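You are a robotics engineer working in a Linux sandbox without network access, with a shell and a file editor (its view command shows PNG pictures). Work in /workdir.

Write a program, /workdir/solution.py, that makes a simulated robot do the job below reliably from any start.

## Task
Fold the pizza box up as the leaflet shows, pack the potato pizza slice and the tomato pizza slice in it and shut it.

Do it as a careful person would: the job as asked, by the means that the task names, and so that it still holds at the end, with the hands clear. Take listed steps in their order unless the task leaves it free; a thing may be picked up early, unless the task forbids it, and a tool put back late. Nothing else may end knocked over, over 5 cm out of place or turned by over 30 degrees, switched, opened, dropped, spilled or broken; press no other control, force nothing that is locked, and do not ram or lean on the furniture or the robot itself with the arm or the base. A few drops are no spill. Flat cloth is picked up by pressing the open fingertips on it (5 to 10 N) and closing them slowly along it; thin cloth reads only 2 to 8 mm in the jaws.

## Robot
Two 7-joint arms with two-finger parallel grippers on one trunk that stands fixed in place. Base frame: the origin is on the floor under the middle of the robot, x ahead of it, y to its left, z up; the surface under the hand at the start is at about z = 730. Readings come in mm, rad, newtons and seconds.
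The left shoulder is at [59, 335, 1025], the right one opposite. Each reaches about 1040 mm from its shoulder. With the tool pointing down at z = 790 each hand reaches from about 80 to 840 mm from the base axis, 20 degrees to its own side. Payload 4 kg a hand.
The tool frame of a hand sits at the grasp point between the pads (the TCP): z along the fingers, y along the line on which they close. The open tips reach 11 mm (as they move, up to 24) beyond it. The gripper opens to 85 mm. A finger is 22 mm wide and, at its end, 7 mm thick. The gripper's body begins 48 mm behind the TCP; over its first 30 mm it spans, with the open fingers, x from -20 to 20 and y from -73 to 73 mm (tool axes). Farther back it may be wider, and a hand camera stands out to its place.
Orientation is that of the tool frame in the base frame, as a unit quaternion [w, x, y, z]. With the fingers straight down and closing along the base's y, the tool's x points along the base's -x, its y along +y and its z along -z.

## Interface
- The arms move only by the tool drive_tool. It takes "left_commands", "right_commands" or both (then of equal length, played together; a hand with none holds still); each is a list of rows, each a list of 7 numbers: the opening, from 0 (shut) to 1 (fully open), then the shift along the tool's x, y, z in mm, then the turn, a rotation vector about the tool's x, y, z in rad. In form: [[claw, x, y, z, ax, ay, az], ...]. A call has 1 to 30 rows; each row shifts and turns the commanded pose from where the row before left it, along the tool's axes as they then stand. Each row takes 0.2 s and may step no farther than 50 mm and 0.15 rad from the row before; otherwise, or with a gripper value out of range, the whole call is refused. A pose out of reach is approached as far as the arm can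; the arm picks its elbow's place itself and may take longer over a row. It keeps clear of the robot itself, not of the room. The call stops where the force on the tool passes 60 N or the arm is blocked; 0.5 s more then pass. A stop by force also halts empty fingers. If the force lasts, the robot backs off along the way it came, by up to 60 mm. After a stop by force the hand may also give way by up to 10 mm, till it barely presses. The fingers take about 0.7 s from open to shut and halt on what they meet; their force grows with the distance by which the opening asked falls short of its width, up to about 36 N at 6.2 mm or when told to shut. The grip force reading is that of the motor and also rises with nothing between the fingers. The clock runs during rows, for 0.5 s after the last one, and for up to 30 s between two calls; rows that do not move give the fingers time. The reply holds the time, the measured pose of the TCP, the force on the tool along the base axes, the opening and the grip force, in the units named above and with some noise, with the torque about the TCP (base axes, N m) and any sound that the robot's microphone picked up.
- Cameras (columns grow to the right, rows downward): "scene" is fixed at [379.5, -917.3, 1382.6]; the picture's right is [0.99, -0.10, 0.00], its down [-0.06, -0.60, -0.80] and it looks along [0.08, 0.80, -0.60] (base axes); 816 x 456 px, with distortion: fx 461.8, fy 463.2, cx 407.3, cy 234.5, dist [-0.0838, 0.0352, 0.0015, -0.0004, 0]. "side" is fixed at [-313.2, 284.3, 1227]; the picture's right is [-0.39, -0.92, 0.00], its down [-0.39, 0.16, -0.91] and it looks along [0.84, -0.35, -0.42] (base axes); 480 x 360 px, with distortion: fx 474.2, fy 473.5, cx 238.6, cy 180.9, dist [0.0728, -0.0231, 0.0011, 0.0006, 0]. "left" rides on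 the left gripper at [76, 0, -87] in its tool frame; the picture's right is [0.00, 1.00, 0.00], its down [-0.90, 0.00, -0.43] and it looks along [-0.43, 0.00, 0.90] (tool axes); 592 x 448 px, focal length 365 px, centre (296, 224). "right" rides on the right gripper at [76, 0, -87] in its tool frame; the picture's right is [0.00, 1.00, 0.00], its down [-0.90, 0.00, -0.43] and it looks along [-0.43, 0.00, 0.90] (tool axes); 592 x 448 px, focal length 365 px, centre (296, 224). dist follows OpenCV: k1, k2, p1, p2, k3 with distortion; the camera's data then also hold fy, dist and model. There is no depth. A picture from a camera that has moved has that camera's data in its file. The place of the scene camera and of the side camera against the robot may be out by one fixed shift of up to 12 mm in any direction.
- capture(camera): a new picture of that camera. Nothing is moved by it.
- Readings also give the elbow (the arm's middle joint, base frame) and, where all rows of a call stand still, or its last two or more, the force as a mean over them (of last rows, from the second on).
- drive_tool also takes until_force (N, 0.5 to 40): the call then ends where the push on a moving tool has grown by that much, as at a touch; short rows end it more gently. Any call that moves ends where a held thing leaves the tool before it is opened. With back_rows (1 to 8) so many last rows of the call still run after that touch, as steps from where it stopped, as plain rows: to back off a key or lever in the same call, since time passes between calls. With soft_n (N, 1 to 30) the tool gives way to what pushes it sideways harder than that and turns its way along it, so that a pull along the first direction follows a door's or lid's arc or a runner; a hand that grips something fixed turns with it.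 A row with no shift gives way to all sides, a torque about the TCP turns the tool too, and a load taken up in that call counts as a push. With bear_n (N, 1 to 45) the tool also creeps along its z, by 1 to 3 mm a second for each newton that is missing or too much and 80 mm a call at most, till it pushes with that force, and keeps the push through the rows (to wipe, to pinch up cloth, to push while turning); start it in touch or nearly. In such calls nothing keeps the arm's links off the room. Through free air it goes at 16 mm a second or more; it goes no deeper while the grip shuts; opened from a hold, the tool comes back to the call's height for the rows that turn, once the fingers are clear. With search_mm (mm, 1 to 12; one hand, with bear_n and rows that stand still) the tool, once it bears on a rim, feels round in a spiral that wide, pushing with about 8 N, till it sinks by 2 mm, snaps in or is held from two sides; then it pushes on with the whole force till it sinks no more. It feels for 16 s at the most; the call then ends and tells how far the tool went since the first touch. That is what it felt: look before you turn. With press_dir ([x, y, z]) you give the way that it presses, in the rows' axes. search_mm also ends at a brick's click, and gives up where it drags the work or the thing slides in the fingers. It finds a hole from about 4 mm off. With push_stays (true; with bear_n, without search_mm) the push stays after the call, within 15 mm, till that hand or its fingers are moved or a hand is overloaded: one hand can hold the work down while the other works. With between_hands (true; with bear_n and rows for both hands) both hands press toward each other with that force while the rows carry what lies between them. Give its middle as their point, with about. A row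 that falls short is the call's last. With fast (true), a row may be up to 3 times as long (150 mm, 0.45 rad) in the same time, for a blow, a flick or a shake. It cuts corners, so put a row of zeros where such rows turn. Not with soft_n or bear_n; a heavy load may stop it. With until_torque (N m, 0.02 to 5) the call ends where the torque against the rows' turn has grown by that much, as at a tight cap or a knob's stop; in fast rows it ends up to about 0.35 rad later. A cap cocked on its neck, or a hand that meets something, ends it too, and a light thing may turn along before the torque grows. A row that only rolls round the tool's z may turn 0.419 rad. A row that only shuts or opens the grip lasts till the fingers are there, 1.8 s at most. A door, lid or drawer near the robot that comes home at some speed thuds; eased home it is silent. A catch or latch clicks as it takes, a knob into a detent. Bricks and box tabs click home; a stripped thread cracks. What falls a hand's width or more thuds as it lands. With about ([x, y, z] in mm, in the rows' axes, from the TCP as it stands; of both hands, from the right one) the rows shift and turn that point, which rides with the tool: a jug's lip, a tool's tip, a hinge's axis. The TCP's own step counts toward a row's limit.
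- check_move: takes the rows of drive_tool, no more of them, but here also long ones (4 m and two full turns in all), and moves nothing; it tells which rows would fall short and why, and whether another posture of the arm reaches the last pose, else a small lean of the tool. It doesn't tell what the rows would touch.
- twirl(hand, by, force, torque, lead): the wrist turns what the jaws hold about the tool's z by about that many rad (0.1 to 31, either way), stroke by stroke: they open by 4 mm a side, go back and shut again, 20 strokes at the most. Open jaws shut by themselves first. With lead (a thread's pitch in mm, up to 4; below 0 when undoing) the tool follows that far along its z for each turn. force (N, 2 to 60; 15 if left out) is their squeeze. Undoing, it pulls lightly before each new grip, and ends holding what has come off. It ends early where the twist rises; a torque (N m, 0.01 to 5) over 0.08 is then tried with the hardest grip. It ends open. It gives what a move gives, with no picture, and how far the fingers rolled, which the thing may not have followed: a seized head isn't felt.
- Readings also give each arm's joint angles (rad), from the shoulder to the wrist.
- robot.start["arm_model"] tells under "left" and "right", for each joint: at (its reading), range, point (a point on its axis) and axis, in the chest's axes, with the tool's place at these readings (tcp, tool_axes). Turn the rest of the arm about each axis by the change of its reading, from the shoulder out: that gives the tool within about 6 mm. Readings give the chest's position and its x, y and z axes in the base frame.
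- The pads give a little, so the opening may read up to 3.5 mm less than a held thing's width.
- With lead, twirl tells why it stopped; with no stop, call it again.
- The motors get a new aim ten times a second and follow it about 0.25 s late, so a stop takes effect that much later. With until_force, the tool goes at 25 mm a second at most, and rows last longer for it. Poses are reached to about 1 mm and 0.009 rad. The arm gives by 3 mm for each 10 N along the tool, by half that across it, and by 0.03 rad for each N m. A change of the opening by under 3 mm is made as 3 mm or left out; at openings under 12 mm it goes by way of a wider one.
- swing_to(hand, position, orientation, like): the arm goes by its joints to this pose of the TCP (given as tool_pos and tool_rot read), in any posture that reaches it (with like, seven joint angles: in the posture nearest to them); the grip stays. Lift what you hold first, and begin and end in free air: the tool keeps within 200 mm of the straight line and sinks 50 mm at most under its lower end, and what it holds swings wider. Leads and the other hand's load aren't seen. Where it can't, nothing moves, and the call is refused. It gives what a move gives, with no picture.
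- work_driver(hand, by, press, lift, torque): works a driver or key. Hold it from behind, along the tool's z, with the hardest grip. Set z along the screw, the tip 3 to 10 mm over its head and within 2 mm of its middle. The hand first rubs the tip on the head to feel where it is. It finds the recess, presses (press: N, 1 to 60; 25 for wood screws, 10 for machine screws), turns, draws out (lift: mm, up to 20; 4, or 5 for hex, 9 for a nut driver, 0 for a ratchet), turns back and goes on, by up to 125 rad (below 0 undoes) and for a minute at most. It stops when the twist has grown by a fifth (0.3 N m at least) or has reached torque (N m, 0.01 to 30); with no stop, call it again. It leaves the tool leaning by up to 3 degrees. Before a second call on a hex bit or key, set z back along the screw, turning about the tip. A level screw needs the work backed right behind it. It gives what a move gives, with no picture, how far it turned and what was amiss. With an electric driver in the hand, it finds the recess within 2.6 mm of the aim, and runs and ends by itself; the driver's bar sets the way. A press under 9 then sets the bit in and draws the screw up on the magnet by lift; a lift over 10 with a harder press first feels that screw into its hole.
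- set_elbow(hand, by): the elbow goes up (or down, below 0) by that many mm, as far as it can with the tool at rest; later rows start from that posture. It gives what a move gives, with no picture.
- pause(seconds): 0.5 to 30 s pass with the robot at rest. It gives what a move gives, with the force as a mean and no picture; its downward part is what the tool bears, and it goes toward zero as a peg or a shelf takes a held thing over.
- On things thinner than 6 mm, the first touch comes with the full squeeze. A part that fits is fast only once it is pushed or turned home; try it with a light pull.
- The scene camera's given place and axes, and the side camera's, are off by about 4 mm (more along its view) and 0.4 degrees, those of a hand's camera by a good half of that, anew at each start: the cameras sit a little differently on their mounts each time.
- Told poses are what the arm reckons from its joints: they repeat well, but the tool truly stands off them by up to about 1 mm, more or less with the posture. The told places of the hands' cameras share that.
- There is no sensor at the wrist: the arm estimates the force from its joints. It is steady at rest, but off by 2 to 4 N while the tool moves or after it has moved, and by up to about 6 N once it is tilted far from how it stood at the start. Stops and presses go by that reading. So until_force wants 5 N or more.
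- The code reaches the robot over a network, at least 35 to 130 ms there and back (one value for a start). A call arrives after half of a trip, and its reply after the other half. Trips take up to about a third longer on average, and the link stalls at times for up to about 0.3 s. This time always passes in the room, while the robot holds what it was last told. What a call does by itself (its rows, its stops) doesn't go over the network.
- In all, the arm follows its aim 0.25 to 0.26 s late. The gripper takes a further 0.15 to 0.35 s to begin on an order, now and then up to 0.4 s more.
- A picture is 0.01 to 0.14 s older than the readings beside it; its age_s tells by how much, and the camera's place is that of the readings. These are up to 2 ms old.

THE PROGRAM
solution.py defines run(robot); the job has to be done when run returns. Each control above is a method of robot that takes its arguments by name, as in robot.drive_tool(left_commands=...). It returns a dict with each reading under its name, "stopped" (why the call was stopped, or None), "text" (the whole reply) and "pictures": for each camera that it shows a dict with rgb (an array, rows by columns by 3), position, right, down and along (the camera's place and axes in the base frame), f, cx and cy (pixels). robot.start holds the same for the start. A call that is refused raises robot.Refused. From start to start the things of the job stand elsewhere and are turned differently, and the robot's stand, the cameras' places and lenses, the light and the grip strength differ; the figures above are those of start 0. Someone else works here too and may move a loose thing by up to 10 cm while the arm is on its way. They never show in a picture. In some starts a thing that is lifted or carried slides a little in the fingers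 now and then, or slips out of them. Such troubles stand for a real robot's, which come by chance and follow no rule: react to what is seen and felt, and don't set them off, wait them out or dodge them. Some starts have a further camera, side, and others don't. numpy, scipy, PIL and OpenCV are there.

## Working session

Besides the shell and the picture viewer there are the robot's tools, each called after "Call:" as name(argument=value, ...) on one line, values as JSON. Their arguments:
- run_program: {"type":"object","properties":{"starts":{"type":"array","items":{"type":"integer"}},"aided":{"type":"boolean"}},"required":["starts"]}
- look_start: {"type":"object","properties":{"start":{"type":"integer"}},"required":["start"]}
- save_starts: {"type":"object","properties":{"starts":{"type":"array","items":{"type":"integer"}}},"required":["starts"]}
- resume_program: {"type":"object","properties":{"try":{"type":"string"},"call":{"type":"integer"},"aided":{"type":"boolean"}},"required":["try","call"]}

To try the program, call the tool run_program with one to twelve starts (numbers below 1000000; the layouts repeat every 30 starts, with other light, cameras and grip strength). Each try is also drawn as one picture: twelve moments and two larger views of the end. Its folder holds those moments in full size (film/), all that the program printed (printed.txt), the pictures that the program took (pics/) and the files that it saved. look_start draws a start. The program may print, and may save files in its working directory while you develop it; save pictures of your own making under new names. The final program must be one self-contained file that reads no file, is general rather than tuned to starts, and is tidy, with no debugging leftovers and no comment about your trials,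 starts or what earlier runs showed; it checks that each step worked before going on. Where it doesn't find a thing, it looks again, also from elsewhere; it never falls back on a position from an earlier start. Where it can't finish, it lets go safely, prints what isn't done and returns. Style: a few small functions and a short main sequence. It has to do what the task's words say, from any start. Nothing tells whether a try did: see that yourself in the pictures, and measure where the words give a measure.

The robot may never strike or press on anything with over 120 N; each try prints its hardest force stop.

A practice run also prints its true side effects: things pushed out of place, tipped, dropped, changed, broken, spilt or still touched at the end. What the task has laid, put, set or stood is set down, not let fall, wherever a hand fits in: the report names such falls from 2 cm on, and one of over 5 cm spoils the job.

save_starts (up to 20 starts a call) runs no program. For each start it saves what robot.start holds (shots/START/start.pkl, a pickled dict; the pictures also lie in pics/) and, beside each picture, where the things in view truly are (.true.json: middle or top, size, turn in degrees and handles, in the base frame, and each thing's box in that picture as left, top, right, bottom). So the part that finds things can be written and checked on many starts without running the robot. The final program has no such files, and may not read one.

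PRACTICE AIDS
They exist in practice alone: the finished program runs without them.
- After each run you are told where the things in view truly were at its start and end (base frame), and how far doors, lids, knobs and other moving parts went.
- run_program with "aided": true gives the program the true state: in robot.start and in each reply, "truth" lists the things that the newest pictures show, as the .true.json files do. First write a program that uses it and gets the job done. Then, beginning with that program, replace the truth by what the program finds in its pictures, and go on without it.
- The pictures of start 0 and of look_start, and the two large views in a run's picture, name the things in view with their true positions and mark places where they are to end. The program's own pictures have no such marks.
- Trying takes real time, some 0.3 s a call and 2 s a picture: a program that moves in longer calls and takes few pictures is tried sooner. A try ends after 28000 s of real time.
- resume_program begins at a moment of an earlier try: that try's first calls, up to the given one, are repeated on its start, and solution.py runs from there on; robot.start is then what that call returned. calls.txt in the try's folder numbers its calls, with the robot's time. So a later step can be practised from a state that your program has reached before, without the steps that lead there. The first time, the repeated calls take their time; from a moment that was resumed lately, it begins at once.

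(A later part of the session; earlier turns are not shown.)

View /workdir/v/m.png

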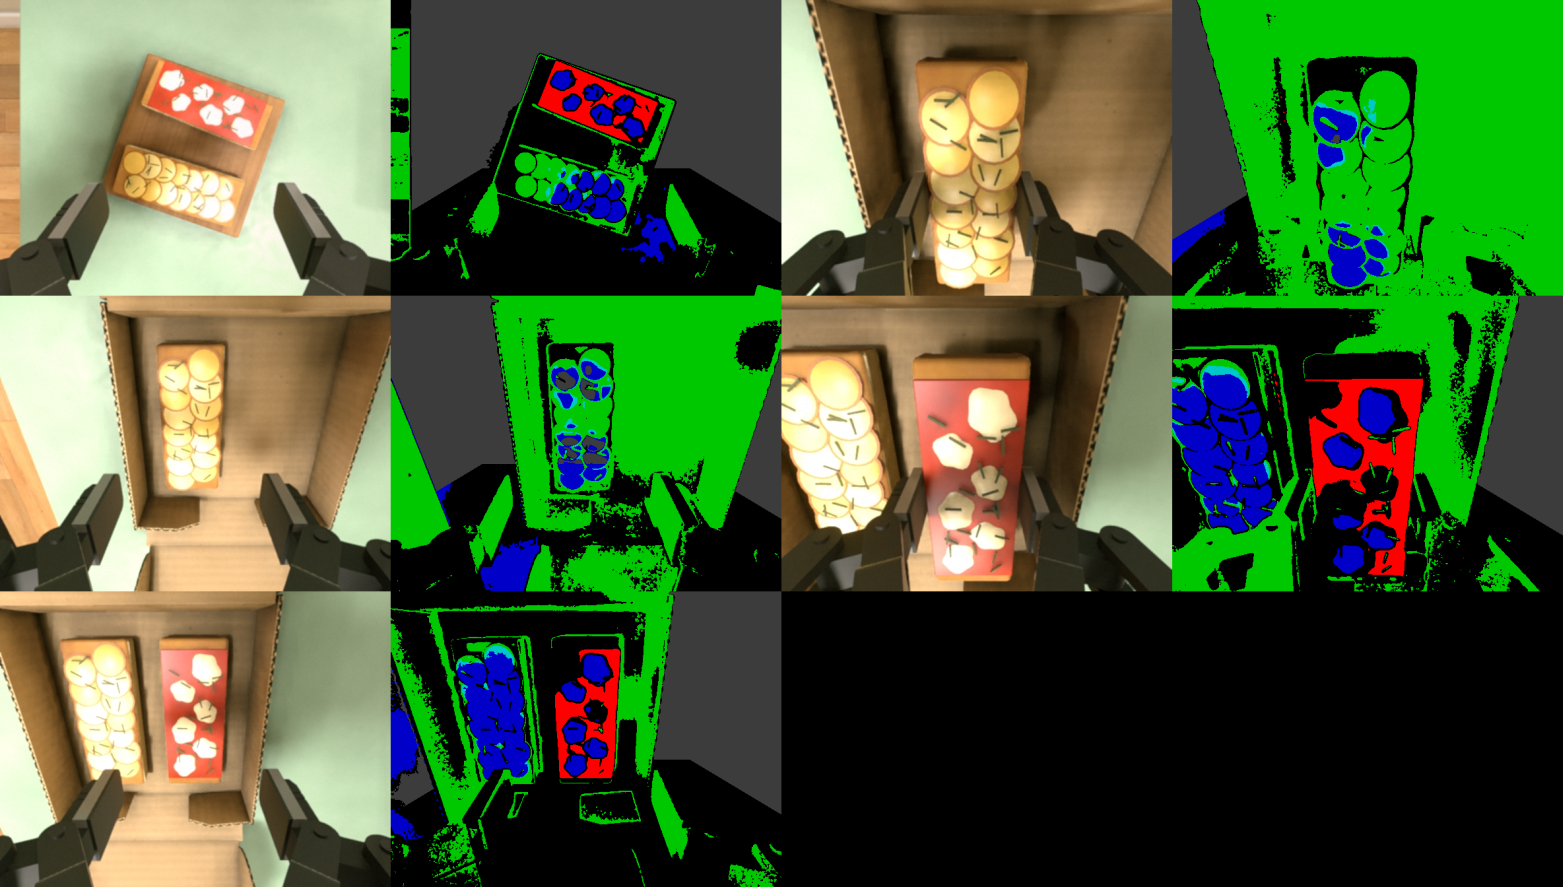

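```bash
cd /workdir && wc -l src/*.py && cat src/a_base.py src/b_vision.py
```

```text
  148 src/a_base.py
  218 src/b_vision.py
  139 src/c2_look.py
  100 src/c_motion.py
  285 src/d_steps.py
   81 src/f_main.py
  971 total
"""Fold the pizza box, pack both slices and shut it.

Lengths are in mm and angles in degrees. The box frame lies on the table under the
middle of the box's floor: y points from the front wall to the lid, z points up.
"""
import re
from functools import partial

import cv2
import numpy as np
from scipy.spatial.transform import Rotation

TABLE = 730.0
L, R = "left", "right"
END = {L: -1, R: 1}  # the end of the box, as a sign of its y, at which each hand works
OTHER = {L: R, R: L}
X, Y, Z = np.eye(3)


class Trouble(Exception):
    """A step did not work and could not be put right."""


class Blocked(Trouble):
    """A move was stopped on its way."""


# ---------------------------------------------------------------- geometry

def vec(*values):
    return np.array(values, float)


def cs(angle):
    return vec(np.cos(np.radians(angle)), np.sin(np.radians(angle)))


def turn(axis, angle):
    return Rotation.from_rotvec(np.radians(angle) * np.asarray(axis, float)).as_matrix()


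def wrap(angle, period=360.0):
    return (angle + period / 2) % period - period / 2


def pointing(z, x):
    """Tool axes with the fingers along z and the camera's side toward x."""
    z = z / np.linalg.norm(z)
    y = np.cross(z, x)
    y /= np.linalg.norm(y)
    return np.column_stack([np.cross(y, z), y, z])


def upright(azimuth, to_y=0.0, to_x=0.0):
    """Fingers down with the camera toward azimuth, then the wrist leant toward +y and +x."""
    return turn(Y, to_x) @ turn(X, -to_y) @ pointing(-Z, vec(*cs(azimuth), 0))


def leant(hand, angle=0.0):
    """Fingers down, with camera and wrist toward the hand's own end of the box."""
    return upright(90 * END[hand], END[hand] * angle)


def tip_reach(width):
    """How far the fingertips stand beyond the TCP at this opening."""
    return np.sqrt(57.5 ** 2 - (width / 2 - 5.7) ** 2) - 33.7


# ---------------------------------------------------------------- the box's model

CARD = 2.6


def both_halves(half):
    return half + [(-x, y) for x, y in reversed(half)]


def blank_panels():
    """name: (parent, a point of the crease, outward direction, outline), all in the flat blank."""
    panels = {
        "floor": (None, (0, 0), (1, 0), both_halves([(86.5, -91.5), (86.5, 91.5)])),
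        "front": ("floor", (0, -91.5), (0, -1), both_halves([(88.5, -91.5), (88.5, -141.5)])),
        "top": ("front", (0, -141.5), (0, -1), both_halves([(88.5, -141.5), (88.5, -148)])),
        "inner": ("top", (0, -148), (0, -1), both_halves(
            [(84, -148), (80.7, -195.8), (64, -195.8), (62, -198.8), (33, -198.8), (31, -195.8)])),
        "back": ("floor", (0, 91.5), (0, 1), both_halves([(88.5, 91.5), (88.5, 142)])),
        "lid": ("back", (0, 142), (0, 1), both_halves([(83, 142), (83, 315)])),
        "flap": ("lid", (0, 315), (0, 1), both_halves([(77.7, 315), (65.6, 357)])),
    }
    for sx in (1, -1):
        def mirrored(outline, sy=1):
            return [(sx * x, sy * y) for x, y in outline]
        panels["side", sx] = ("floor", (sx * 86.5, 0), (sx, 0), mirrored(
            [(86.5, -88.3), (136.5, -88.3), (136.5, 88.3), (86.5, 88.3)]))
        panels["wing", sx] = ("lid", (sx * 82, 0), (sx, 0), mirrored(
            [(82, 147), (96, 152.5), (111, 170), (124, 194), (124, 292), (82, 309)]))
        for sy in (1, -1):
            panels["ear", sx, sy] = (("side", sx), (0, sy * 88.3), (0, sy), mirrored(
                [(89.7, 88.3), (134.7, 88.3), (134.7, 126), (124.5, 147), (89.7, 147)], sy))
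    return panels


PANELS = blank_panels()


class Box:
    """Where the box lies and how far each of its creases is folded."""

    def __init__(self, x, y, yaw):
        self.state = {"x": x, "y": y, "yaw": yaw, **dict.fromkeys(PANELS, 0.0)}

    def __getitem__(self, key):
        return self.state[key]

    def changed(self, changes):
        other = Box(0, 0, 0)
        other.state = {**self.state, **changes}
        return other

    def moved(self, x, y, yaw):
        return self.changed({"x": x, "y": y, "yaw": yaw})

    def place(self):
        return vec(self["x"], self["y"], self["yaw"])

    def frame(self):
        return vec(self["x"], self["y"], TABLE), turn(Z, self["yaw"])

    def at(self, tip, axes, width=0.0, offset=(0, 0, 0)):
        """The waypoint that puts the fingertips, shifted by offset (tool axes), at a box point."""
        origin, frame = self.frame()
        axes = frame @ axes
        return origin + frame @ vec(*tip) - axes @ (vec(*offset) + tip_reach(width) * Z), axes, width

    def placements(self):
        """For each panel the (shift, rotation) that takes its flat points into the base frame."""
        origin, axes = self.frame()
        placed = {None: (origin + CARD / 2 * Z, axes)}
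        for name, (parent, point, outward, _) in PANELS.items():
            shift, axes = placed[parent]
            folded = axes @ turn(np.cross(vec(*outward, 0), Z), self[name])
            placed[name] = (shift + (axes - folded) @ vec(*point, 0), folded)
        return placed

    def outlines(self):
        placed = self.placements()
        return {name: placed[name][0] + np.array(panel[3]) @ placed[name][1][:, :2].T
                for name, panel in PANELS.items()}


# ---------------------------------------------------------------- vision

def edge_samples(spacing=7.0):
    """Points along all panels' edges: panel number, flat point and flat direction of the edge."""
    rows = []
    for number, panel in enumerate(PANELS.values()):
        outline = np.array(panel[3], float)
        for a, b in zip(outline, np.roll(outline, -1, axis=0)):
            length = np.linalg.norm(b - a)
            count = int(length // spacing)
            for t in (np.arange(count) + 0.5) / max(count, 1):
                rows.append((number, *(a + t * (b - a)), *((b - a) / length)))
    rows = np.array(rows)
    return rows[:, 0].astype(int), rows[:, 1:3], rows[:, 3:]


EDGE_PANEL, EDGE_POINT, EDGE_ALONG = edge_samples()


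def edge_points(box):
    """The edge samples in the base frame, with their edges' directions and panels' normals."""
    placed = box.placements()
    shift = np.array([placed[name][0] for name in PANELS])[EDGE_PANEL]
    axes = np.array([placed[name][1] for name in PANELS])[EDGE_PANEL]
    return (shift + np.einsum("nij,nj->ni", axes[:, :, :2], EDGE_POINT),
            np.einsum("nij,nj->ni", axes[:, :, :2], EDGE_ALONG), axes[:, :, 2])


def sample(image, pixels):
    pixels = pixels.astype(np.float32)
    return cv2.remap(image, pixels[..., 0], pixels[..., 1], cv2.INTER_LINEAR)


class View:
    """A picture from a hand's camera, its pixels sorted into table and card by their colour."""

    def __init__(self, picture, mount, opening):
        self.mount = mount
        self.position = np.array(picture["position"], float)
        self.axes = np.column_stack([picture[key] for key in ("right", "down", "along")])
        self.focal, self.centre = picture["f"], vec(picture["cx"], picture["cy"]) - 0.5
        rgb = cv2.GaussianBlur(picture["rgb"].astype(np.float32), (0, 0), 0.8) + 1
        rows, columns = np.indices(rgb.shape[:2])
        beside = np.maximum(0, np.abs(columns - self.centre[0]) - 42 - 1.6 * opening)
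        self.clear = rows < self.centre[1] + 0.085 * self.focal + 0.6 * beside
        lit = self.clear & (rgb.max(axis=2) > 35)
        red, blue = np.log(rgb[..., 0] / rgb[..., 1]), np.log(rgb[..., 2] / rgb[..., 1])
        green = lit & (red < -0.04) & (blue < -0.08)
        self.red = (red - (np.median(red[green]) if green.any() else -0.14)) / 0.335
        self.blue = blue - (np.median(blue[green]) if green.any() else -0.23)
        slope = np.hypot(*np.gradient(np.log(rgb[..., 1])))
        self.contrast = cv2.dilate(np.minimum(slope / 0.06, 1) * self.clear, np.ones((3, 3)))
        self.table = (lit & (self.red < 0.28) & (np.abs(self.blue) < 0.13)).astype(np.float32)
        self.card = (lit & (self.red > 0.7) & (self.red < 1.9)).astype(np.float32)

    def camera(self, mount=None):
        """The camera's place and axes; mount holds its own shift and turn and its arm's offset."""
        mount = self.mount if mount is None else mount
        return (self.position + self.axes @ mount[:3] + vec(*mount[6:], 0),
                self.axes @ turn(mount[3:6], 1))

    def project(self, points, mount=None):
        position, axes = self.camera(mount)
        local = (points - position) @ axes
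        return self.centre + self.focal * local[..., :2] / np.maximum(local[..., 2:], 5)

    def silhouette(self, box):
        mask = np.zeros(self.clear.shape, np.uint8)
        for outline in box.outlines().values():
            cv2.fillPoly(mask, [np.round(self.project(outline) * 8).astype(np.int32)], 1, shift=3)
        return mask

    def score(self, box):
        """Card less table under the box's silhouette, and a bonus for edges that lie on contrasts."""
        return (np.sum((self.card - self.table)[self.silhouette(box) > 0])
                + 25 * sample(self.contrast, self.project(edge_points(box)[0])[None]).sum())

    def misfit(self, box):
        """The share of the silhouette's rim that has table inside it or card outside it."""
        mask = self.silhouette(box)
        inside = cv2.erode(mask, np.ones((7, 7))) > cv2.erode(mask, np.ones((15, 15)))
        outside = cv2.dilate(mask, np.ones((15, 15))) > cv2.dilate(mask, np.ones((7, 7)))
        wrong = self.table[inside].sum() + self.card[outside].sum()
        return (wrong + 1) / (self.clear[inside | outside].sum() + 1)

    def find_edges(self, box, reach):
        """For the silhouette's samples: numbers, outward normals and where card meets table."""
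        points, along, normal = edge_points(box)
        pixels = self.project(points)
        out = (self.project(points + along) - pixels) @ [[0, 1], [-1, 0]]
        out /= np.linalg.norm(out, axis=1, keepdims=True) + 1e-9
        mask = self.silhouette(box).astype(np.float32)
        steps = vec(-5, -2.5, 2.5, 5)[:, None, None]
        covered = sample(mask, pixels + steps * out) > 0.2
        before, after = covered[:2].any(axis=0), covered[2:].any(axis=0)
        out[after] *= -1
        index = np.flatnonzero(before != after)
        if not len(index):
            return index, out[index], pixels[index]
        pixels, out = pixels[index], out[index]
        skin = np.abs(np.sum((self.project(points + normal * CARD / 2)[index] - pixels) * out, 1))
        pixels = pixels + skin[:, None] * out
        offsets = np.arange(-reach - 3, reach + 4.0)
        line = pixels[:, None] + offsets[:, None] * out[:, None]
        red, card, table = (sample(image, line) for image in (self.red, self.card, self.table))
        inner, outer = red[:, 3:-4], red[:, 4:-3]
        crossing = (inner >= 0.5) & (outer < 0.5) & (card[:, 1:-6] > 0.5) & (table[:, 6:-1] > 0.5)
        place = offsets[3:-4] + (inner - 0.5) / np.maximum(inner - outer, 1e-6)
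        place = np.where(crossing, place, np.inf)
        place = place[np.arange(len(index)), np.abs(place).argmin(axis=1)]
        found = np.isfinite(place)
        place = (place - skin)[found]
        return index[found], out[found], pixels[found] + place[:, None] * out[found]


def fit_box(box, views, spread, reaches=(20, 12, 8, 5, 3, 3), calibrate=False):
    """Fit the named parts of the box's state to its silhouettes in the views.

    spread tells for each of them how far off it may be. With calibrate, the cameras' mounts
    are fitted too. Returns the box and the number of edge samples that agree with it.
    """
    keys = list(spread)
    mounts = list({id(view.mount): view.mount for view in views}.values()) if calibrate else []
    scale = vec(*spread.values(), *[2.3, 2.3, 2.3, 0.25, 0.25, 0.25, 1.2, 1.2] * len(mounts))
    prior = vec(*[box[key] for key in keys], *[0] * 8 * len(mounts))
    values = np.concatenate([prior[:len(keys)], *mounts])

    def unpack(values):
        fitted = values[len(keys):].reshape(-1, 8)
        return box.changed(dict(zip(keys, values))), {id(m): f for m, f in zip(mounts, fitted)}

    def misses(values):
        trial, fitted = unpack(values)
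        points = edge_points(trial)[0]
        return np.concatenate([
            np.sum((view.project(points[index], fitted.get(id(view.mount))) - edge) * out, axis=1)
            for view, (index, out, edge) in zip(views, edges)])

    for reach in reaches:
        edges = [view.find_edges(unpack(values)[0], reach) for view in views]
        miss = misses(values)
        slope = np.column_stack([(misses(values + 0.01 * step) - miss) / 0.01
                                 for step in np.diag(scale)])
        change = np.zeros(len(values))
        for _ in range(6):
            weight = 0.3 / (1 + ((miss + slope @ change) / (0.25 * reach)) ** 2)
            change = -np.linalg.solve(slope.T * weight @ slope + np.eye(len(values)),
                                      slope.T * weight @ miss + (values - prior) / scale)
        values = values + change * scale
        for mount in mounts:
            mount[:] = unpack(values)[1][id(mount)]
    return unpack(values)[0], int(np.sum(np.abs(misses(values)) < 1.5))


def best_fit(box, views, guesses):
    """Fit the box from each guess at its folds and keep the fit that explains the views best."""
    def fitted(guess):
        trial = box.changed(guess)
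        folds = {name: 6 for name in PANELS if trial[name] or name in guess}
        return fit_box(trial, views, {"x": 6, "y": 6, "yaw": 3, **folds})[0]

    def merit(trial):
        return edge_points(trial)[0][:, 2].min() > TABLE - 10, sum(view.score(trial) for view in views)

    return max(map(fitted, guesses), key=merit)


CELL = 4.0
MAP_CORNER = vec(100, -900)
MAP_SIZE = (250, 400)


def map_cells(points):
    """Base-frame points as (column, row) of the table's map."""
    return ((points[..., :2] - MAP_CORNER) / CELL)[..., ::-1]


def table_map(views):
    """The table from above: where any view shows bare table, and where the views show card."""
    rows, columns = np.indices(MAP_SIZE) * CELL
    points = np.dstack([rows + MAP_CORNER[0], columns + MAP_CORNER[1], np.full(MAP_SIZE, TABLE)])
    table, card, seen = np.zeros((3, *MAP_SIZE), np.float32)
    for view in views:
        pixels = view.project(points)
        table += sample(view.table, pixels) > 0.9
        card += sample(view.card, pixels)
        seen += sample(view.clear.astype(np.float32), pixels)
    bare = cv2.morphologyEx((table > 0).astype(np.uint8), cv2.MORPH_OPEN, np.ones((2, 2)))
    return bare, card / np.maximum(seen, 1) * (1 - bare)


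def footprint(box, margin=0.0):
    """The cells of the table's map that the low parts of the box cover."""
    mask = np.zeros(MAP_SIZE, np.uint8)
    for outline in box.outlines().values():
        if outline[:, 2].max() < TABLE + 70:
            cv2.fillPoly(mask, [np.round(map_cells(outline) * 8).astype(np.int32)], 1, shift=3)
    return cv2.distanceTransform(1 - mask, cv2.DIST_L2, 3) * CELL <= margin


def find_box(box, views):
    """Search the whole table for the box, folded as far as it is known to be."""
    bare, card = table_map(views)
    half = 100
    middle = MAP_CORNER + half * CELL
    best = (0.0, box)
    for yaw in range(0, 360, 4):
        trial = box.moved(*middle, yaw)
        inside, near = (footprint(trial, margin)[:2 * half + 1, :2 * half + 1].astype(np.float32)
                        for margin in (0, 24))
        score = (cv2.filter2D(card - 2.0 * bare, -1, inside / inside.sum())
                 + cv2.filter2D(bare.astype(np.float32), -1, (near - inside) / (near - inside).sum()))
        row, column = np.unravel_index(score.argmax(), MAP_SIZE)
        if score.max() > best[0]:
            best = (score.max(), box.moved(*(MAP_CORNER + CELL * vec(row, column)), yaw))
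    return fit_box(best[1], views, {"x": 10, "y": 10, "yaw": 5})
```

```bash
cd /workdir && cat src/c_motion.py src/c2_look.py
```

```text
# ---------------------------------------------------------------- motion

GIVE = 0.5  # mm that an arm yields for each newton


def rows_between(start, end, step):
    """The rows of a straight move between two waypoints (TCP, tool axes, opening)."""
    (position, axes, _), (target, target_axes, width) = start, end
    spin = Rotation.from_matrix(axes.T @ target_axes).as_rotvec()
    count = int(max(np.linalg.norm(target - position) / step, np.linalg.norm(spin) / 0.14)) + 1
    shift, spin = (target - position) / count @ axes, spin / count
    return [[float(value) for value in
             (width / 85, *Rotation.from_rotvec(-i * spin).apply(shift), *spin)]
            for i in range(count)]


class Hands:
    """Both arms, with the waypoints that they were last sent to and their cameras' mounts."""

    def __init__(self, robot):
        self.robot, self.reading = robot, dict(robot.start)
        self.mount = {hand: np.zeros(8) for hand in END}
        self.aim = {hand: (*self.pose(hand), min(85.0, self.width(hand))) for hand in END}
        self.heard = ""

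    def pose(self, hand):
        w, x, y, z = self.reading[hand + "_tool_rot"]
        return (vec(*self.reading[hand + "_tool_pos"]) + vec(*self.mount[hand][6:], 0),
                Rotation.from_quat([x, y, z, w]).as_matrix())

    def width(self, hand):
        return self.reading[hand + "_grip_width"]

    def force(self, hand):
        return vec(*self.reading[hand + "_contact_force"])

    def lag(self, hand):
        """How far the hand is held back from where it was sent."""
        return self.pose(hand)[0] - self.aim[hand][0]

    def note(self, reply):
        self.reading.update(reply)
        self.heard += "".join(re.findall("heard.*", reply["text"]))

    def sync(self, hand, loaded=False):
        """Take the hand's aim from its measured pose."""
        position, axes = self.pose(hand)
        if loaded and np.linalg.norm(self.force(hand)) > 7:
            position = position - GIVE * self.force(hand)
        self.aim[hand] = (position, axes, self.aim[hand][2])

    def play(self, rows):
        """Play both hands' rows together; the number of the row at which they ended early, or 0."""
        count = max(map(len, rows.values()))
        rows = {hand: own + [own[-1][:1] + [0.0] * 6] * (count - len(own))
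                for hand, own in rows.items()}
        for first in range(0, count, 30):
            self.note(self.robot.drive_tool(
                **{hand + "_commands": own[first:first + 30] for hand, own in rows.items()}))
            if self.reading["stopped"] or "out of reach" in self.reading["text"]:
                row = re.search(r"row (\d+)", self.reading["text"])
                return first + (int(row.group(1)) if row else 1)
        return 0

    def move(self, paths, step=40.0):
        """Lead the hands through their waypoints; one that is out of reach is left out."""
        for _ in range(8):
            rows, ends = {hand: [] for hand in paths}, {hand: [] for hand in paths}
            for hand, path in paths.items():
                for waypoint in path:
                    rows[hand] += rows_between(self.aim[hand], waypoint, step)
                    ends[hand].append(len(rows[hand]))
                    self.aim[hand] = waypoint
            row = self.play(rows)
            if not row:
                return
            held = {hand: [self.aim[hand]] for hand in END}
            for hand in END:
                self.sync(hand, loaded=True)
            reason, text = self.reading["stopped"], self.reading["text"]
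            if reason and "left the tool" not in reason:
                raise Blocked(reason)
            for hand, path in paths.items():
                held[hand] = [point for point, end in zip(path, ends[hand]) if end >= row] or path[-1:]
                if hand + " hand out of reach" in text:
                    held[hand] = held[hand][1:] or [self.aim[hand]]
            paths = held
        raise Blocked("the hands do not get through")

    def travel(self, paths, step=40.0):
        """A move that ends in free air."""
        self.move(paths, step)
        for hand in paths:
            self.sync(hand)

    def look(self, hand):
        picture = self.robot.capture(camera=hand)["pictures"][hand]
        return View(picture, self.mount[hand], self.width(hand))


# ---------------------------------------------------------------- looking and making room

POSTURE = {L: [-0.1, 0.3, -0.6, 1.45, 0.2, 1.45, 2.6], R: [-0.55, 0.4, -1.1, 1.5, 0.35, 1.45, 2.6]}
SHOULDER = {L: vec(59, 335, 1025), R: vec(59, -335, 1025)}


def survey(hands, box):
    """Look over the table all round from high up; the box and a map of the table's free room."""
    table = Box(470, -90, 180)
    for hand in END:
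        position, axes, _ = hands.aim[hand]
        hands.travel({hand: [(vec(*position[:2], max(position[2], 1060)), axes, 0)]})
    for spread in (260, 180, 330):
        views = []
        for hand in END:
            position = table.at((0, END[hand] * spread, 326), upright(0))[0]
            hands.note(hands.robot.swing_to(hand=hand, position=position.tolist(),
                                            orientation=[0, 0, 1, 0], like=POSTURE[hand]))
            hands.sync(hand)
        for azimuth in (0, 90, 180, 270):
            hands.travel({hand: [table.at((0, END[hand] * spread, 326), upright(-END[hand] * azimuth))]
                          for hand in END})
            views += [hands.look(hand) for hand in END]
        found, support = find_box(box, views)
        if support > 150:
            return found, table_map(views)[0] | footprint(found, 10)
    raise Trouble("the box is nowhere to be seen")


def go_to_view(hands, box):
    """Take both hands up over the box's two ends, their wrists unwound."""
    lid_up = box["back"] + box["lid"] > 15 and box["lid"] < 60
    paths = {}
    for hand, tip in (L, (0, -110, 200)), (R, (0, 200, 370) if lid_up else (0, 130, 200)):
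        wound = hands.reading[hand + "_joint angles"][6]
        position, axes, width = hands.aim[hand]
        paths[hand] = [(position + up * Z, axes, width) for up in (15, 25, 60) if position[2] < TABLE + 60]
        paths[hand] += [box.at(tip, upright(90 * END[hand] * (1 + quarter)))
                        for quarter in (2, 1, 0) if quarter == 0 or wound > 1.4 * quarter - 1.1]
    hands.travel(paths)


def inspect(hands, box, guesses=({},)):
    """Look at the box and fit its place and folds; search the table if it is not there."""
    for limit in 0.06, 0.2:
        go_to_view(hands, box.changed(guesses[0]))
        views = [hands.look(hand) for hand in END]
        seen = best_fit(box, views, guesses)
        if np.mean([view.misfit(seen) for view in views]) < limit:
            return seen
        box = survey(hands, box)[0]
    raise Trouble("the box does not look as it should")


def calibrate(hands, box):
    """Fit the cameras' mounts to views of the flat blank from three sides."""
    views = []
    for quarter in (2, 1, 0):
        hands.travel({hand: [box.at((0, y, 190), upright(90 * END[hand] * (1 + part)))
                             for part in ((1, 2) if quarter == 2 else (quarter,))]
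                      for hand, y in ((L, -140), (R, 170))})
        views += [hands.look(hand) for hand in END]
    box = fit_box(box, views, {"x": 10, "y": 10, "yaw": 5}, calibrate=True)[0]
    for hand in END:
        hands.sync(hand)
    return box


# For each stage: the wrists' outermost places, and the room (x, y, radius) that the hands need.
TRAY_STAGE = ([(L, (50, -25, 340)), (L, (-80, -120, 340)), (L, (0, -110, 530)),
               (R, (70, 183, 345)), (R, (80, 120, 340)), (R, (-213, -30, 336))],
              [(0, -215, 55), (147, -25, 22), (-147, 25, 30), (-125, 126, 30), (-125, -126, 30)])
LID_STAGE = ([(L, (-37, -58, 330)), (L, (0, -110, 530)), (R, (237, 390, 390)),
              (R, (-265, 425, 420)), (R, (0, 590, 300))],
             [(0, -100, 40), (0, 370, 25), (-124, 250, 40)])


def placed_points(places, points):
    """Box points for many places (x, y, yaw) of the box at once, as base-frame (x, y)."""
    cosine, sine = cs(places[:, 2:])
    x, y = np.array(points, float).T[:2]
    return np.dstack([places[:, :1] + cosine * x - sine * y, places[:, 1:2] + sine * x + cosine * y])


def plan_place(box, free, stage):
    """The best place for this stage that the box can be slid to in a straight line."""
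    wrists, rooms = stage
    passable = free.copy()
    passable[:np.argmax(free.sum(axis=1) > 120) + 2] = 1  # the box may overhang the near edge
    rim = edge_points(box.moved(0, 0, 0))[0][::3]

    def clearance(places, points, cells=free):
        room = cv2.distanceTransform(cells, cv2.DIST_L2, 5) * CELL
        return sample(room, map_cells(placed_points(places, points)))

    now = box.place()
    places = np.vstack([now, np.mgrid[360:521:10, -340:-19:10, 150:211:5].reshape(3, -1).T])
    places[:, 2] = now[2] + wrap(places[:, 2] - now[2])
    cost = np.maximum(0, 18 - clearance(places, rim).min(axis=1)) ** 2 * 4
    cost += np.sum(np.maximum(0, np.array(rooms)[:, 2] - clearance(places, rooms)) ** 2, axis=1) * 4
    for hand, wrist in wrists:
        flat = np.linalg.norm(placed_points(places, [wrist])[:, 0] - SHOULDER[hand][:2], axis=1)
        reach = np.hypot(flat, TABLE + wrist[2] - SHOULDER[hand][2])
        cost += np.maximum(0, np.maximum(280 - reach, reach - 690)) ** 2
    cost += 0.6 * wrap(places[:, 2] - 178) ** 2
    cost[1:] += 150 + 0.5 * np.linalg.norm((places[1:] - now) * (1, 1, 4), axis=1)
    least = min(clearance(places[:1], rim, passable).min(), 10) - 2
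    return next(place for place in places[np.argsort(cost)]
                if clearance(np.linspace(now, place, 12), rim, passable).min() >= least)


def slide(hands, box, place):
    """Press on floor and lid and slide the box over the table."""
    def fingers(box, up):
        return {L: box.at((0, -25, up + 4), leant(L, 20)), R: box.at((-45, 200, up), leant(R))}

    def paths(stages):
        return {hand: [fingers(*stage)[hand] for stage in stages] for hand in END}

    target = box.moved(*place)
    hands.travel(paths([(box, 110), (box, 7)]))
    hands.move(paths([(box, -5)]), 4)
    count = int(np.linalg.norm((place - box.place()) * (1, 1, 4)) / 10) + 2
    hands.move(paths([(box.moved(*on), -5) for on in np.linspace(box.place(), place, count)]), 15)
    hands.move({hand: [(position - hands.lag(hand) * (1, 1, 0), axes, width)]
                for hand, (position, axes, width) in hands.aim.items()}, 5)
    hands.travel(paths([(target, 2), (target, 8), (target, 90)]))
    return target


def make_room(hands, box, free, stage):
    for _ in range(3):
        place = plan_place(box, free, stage)
        if np.allclose(place, box.place()):
            break
        box = inspect(hands, slide(hands, box, place))
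    return box
```

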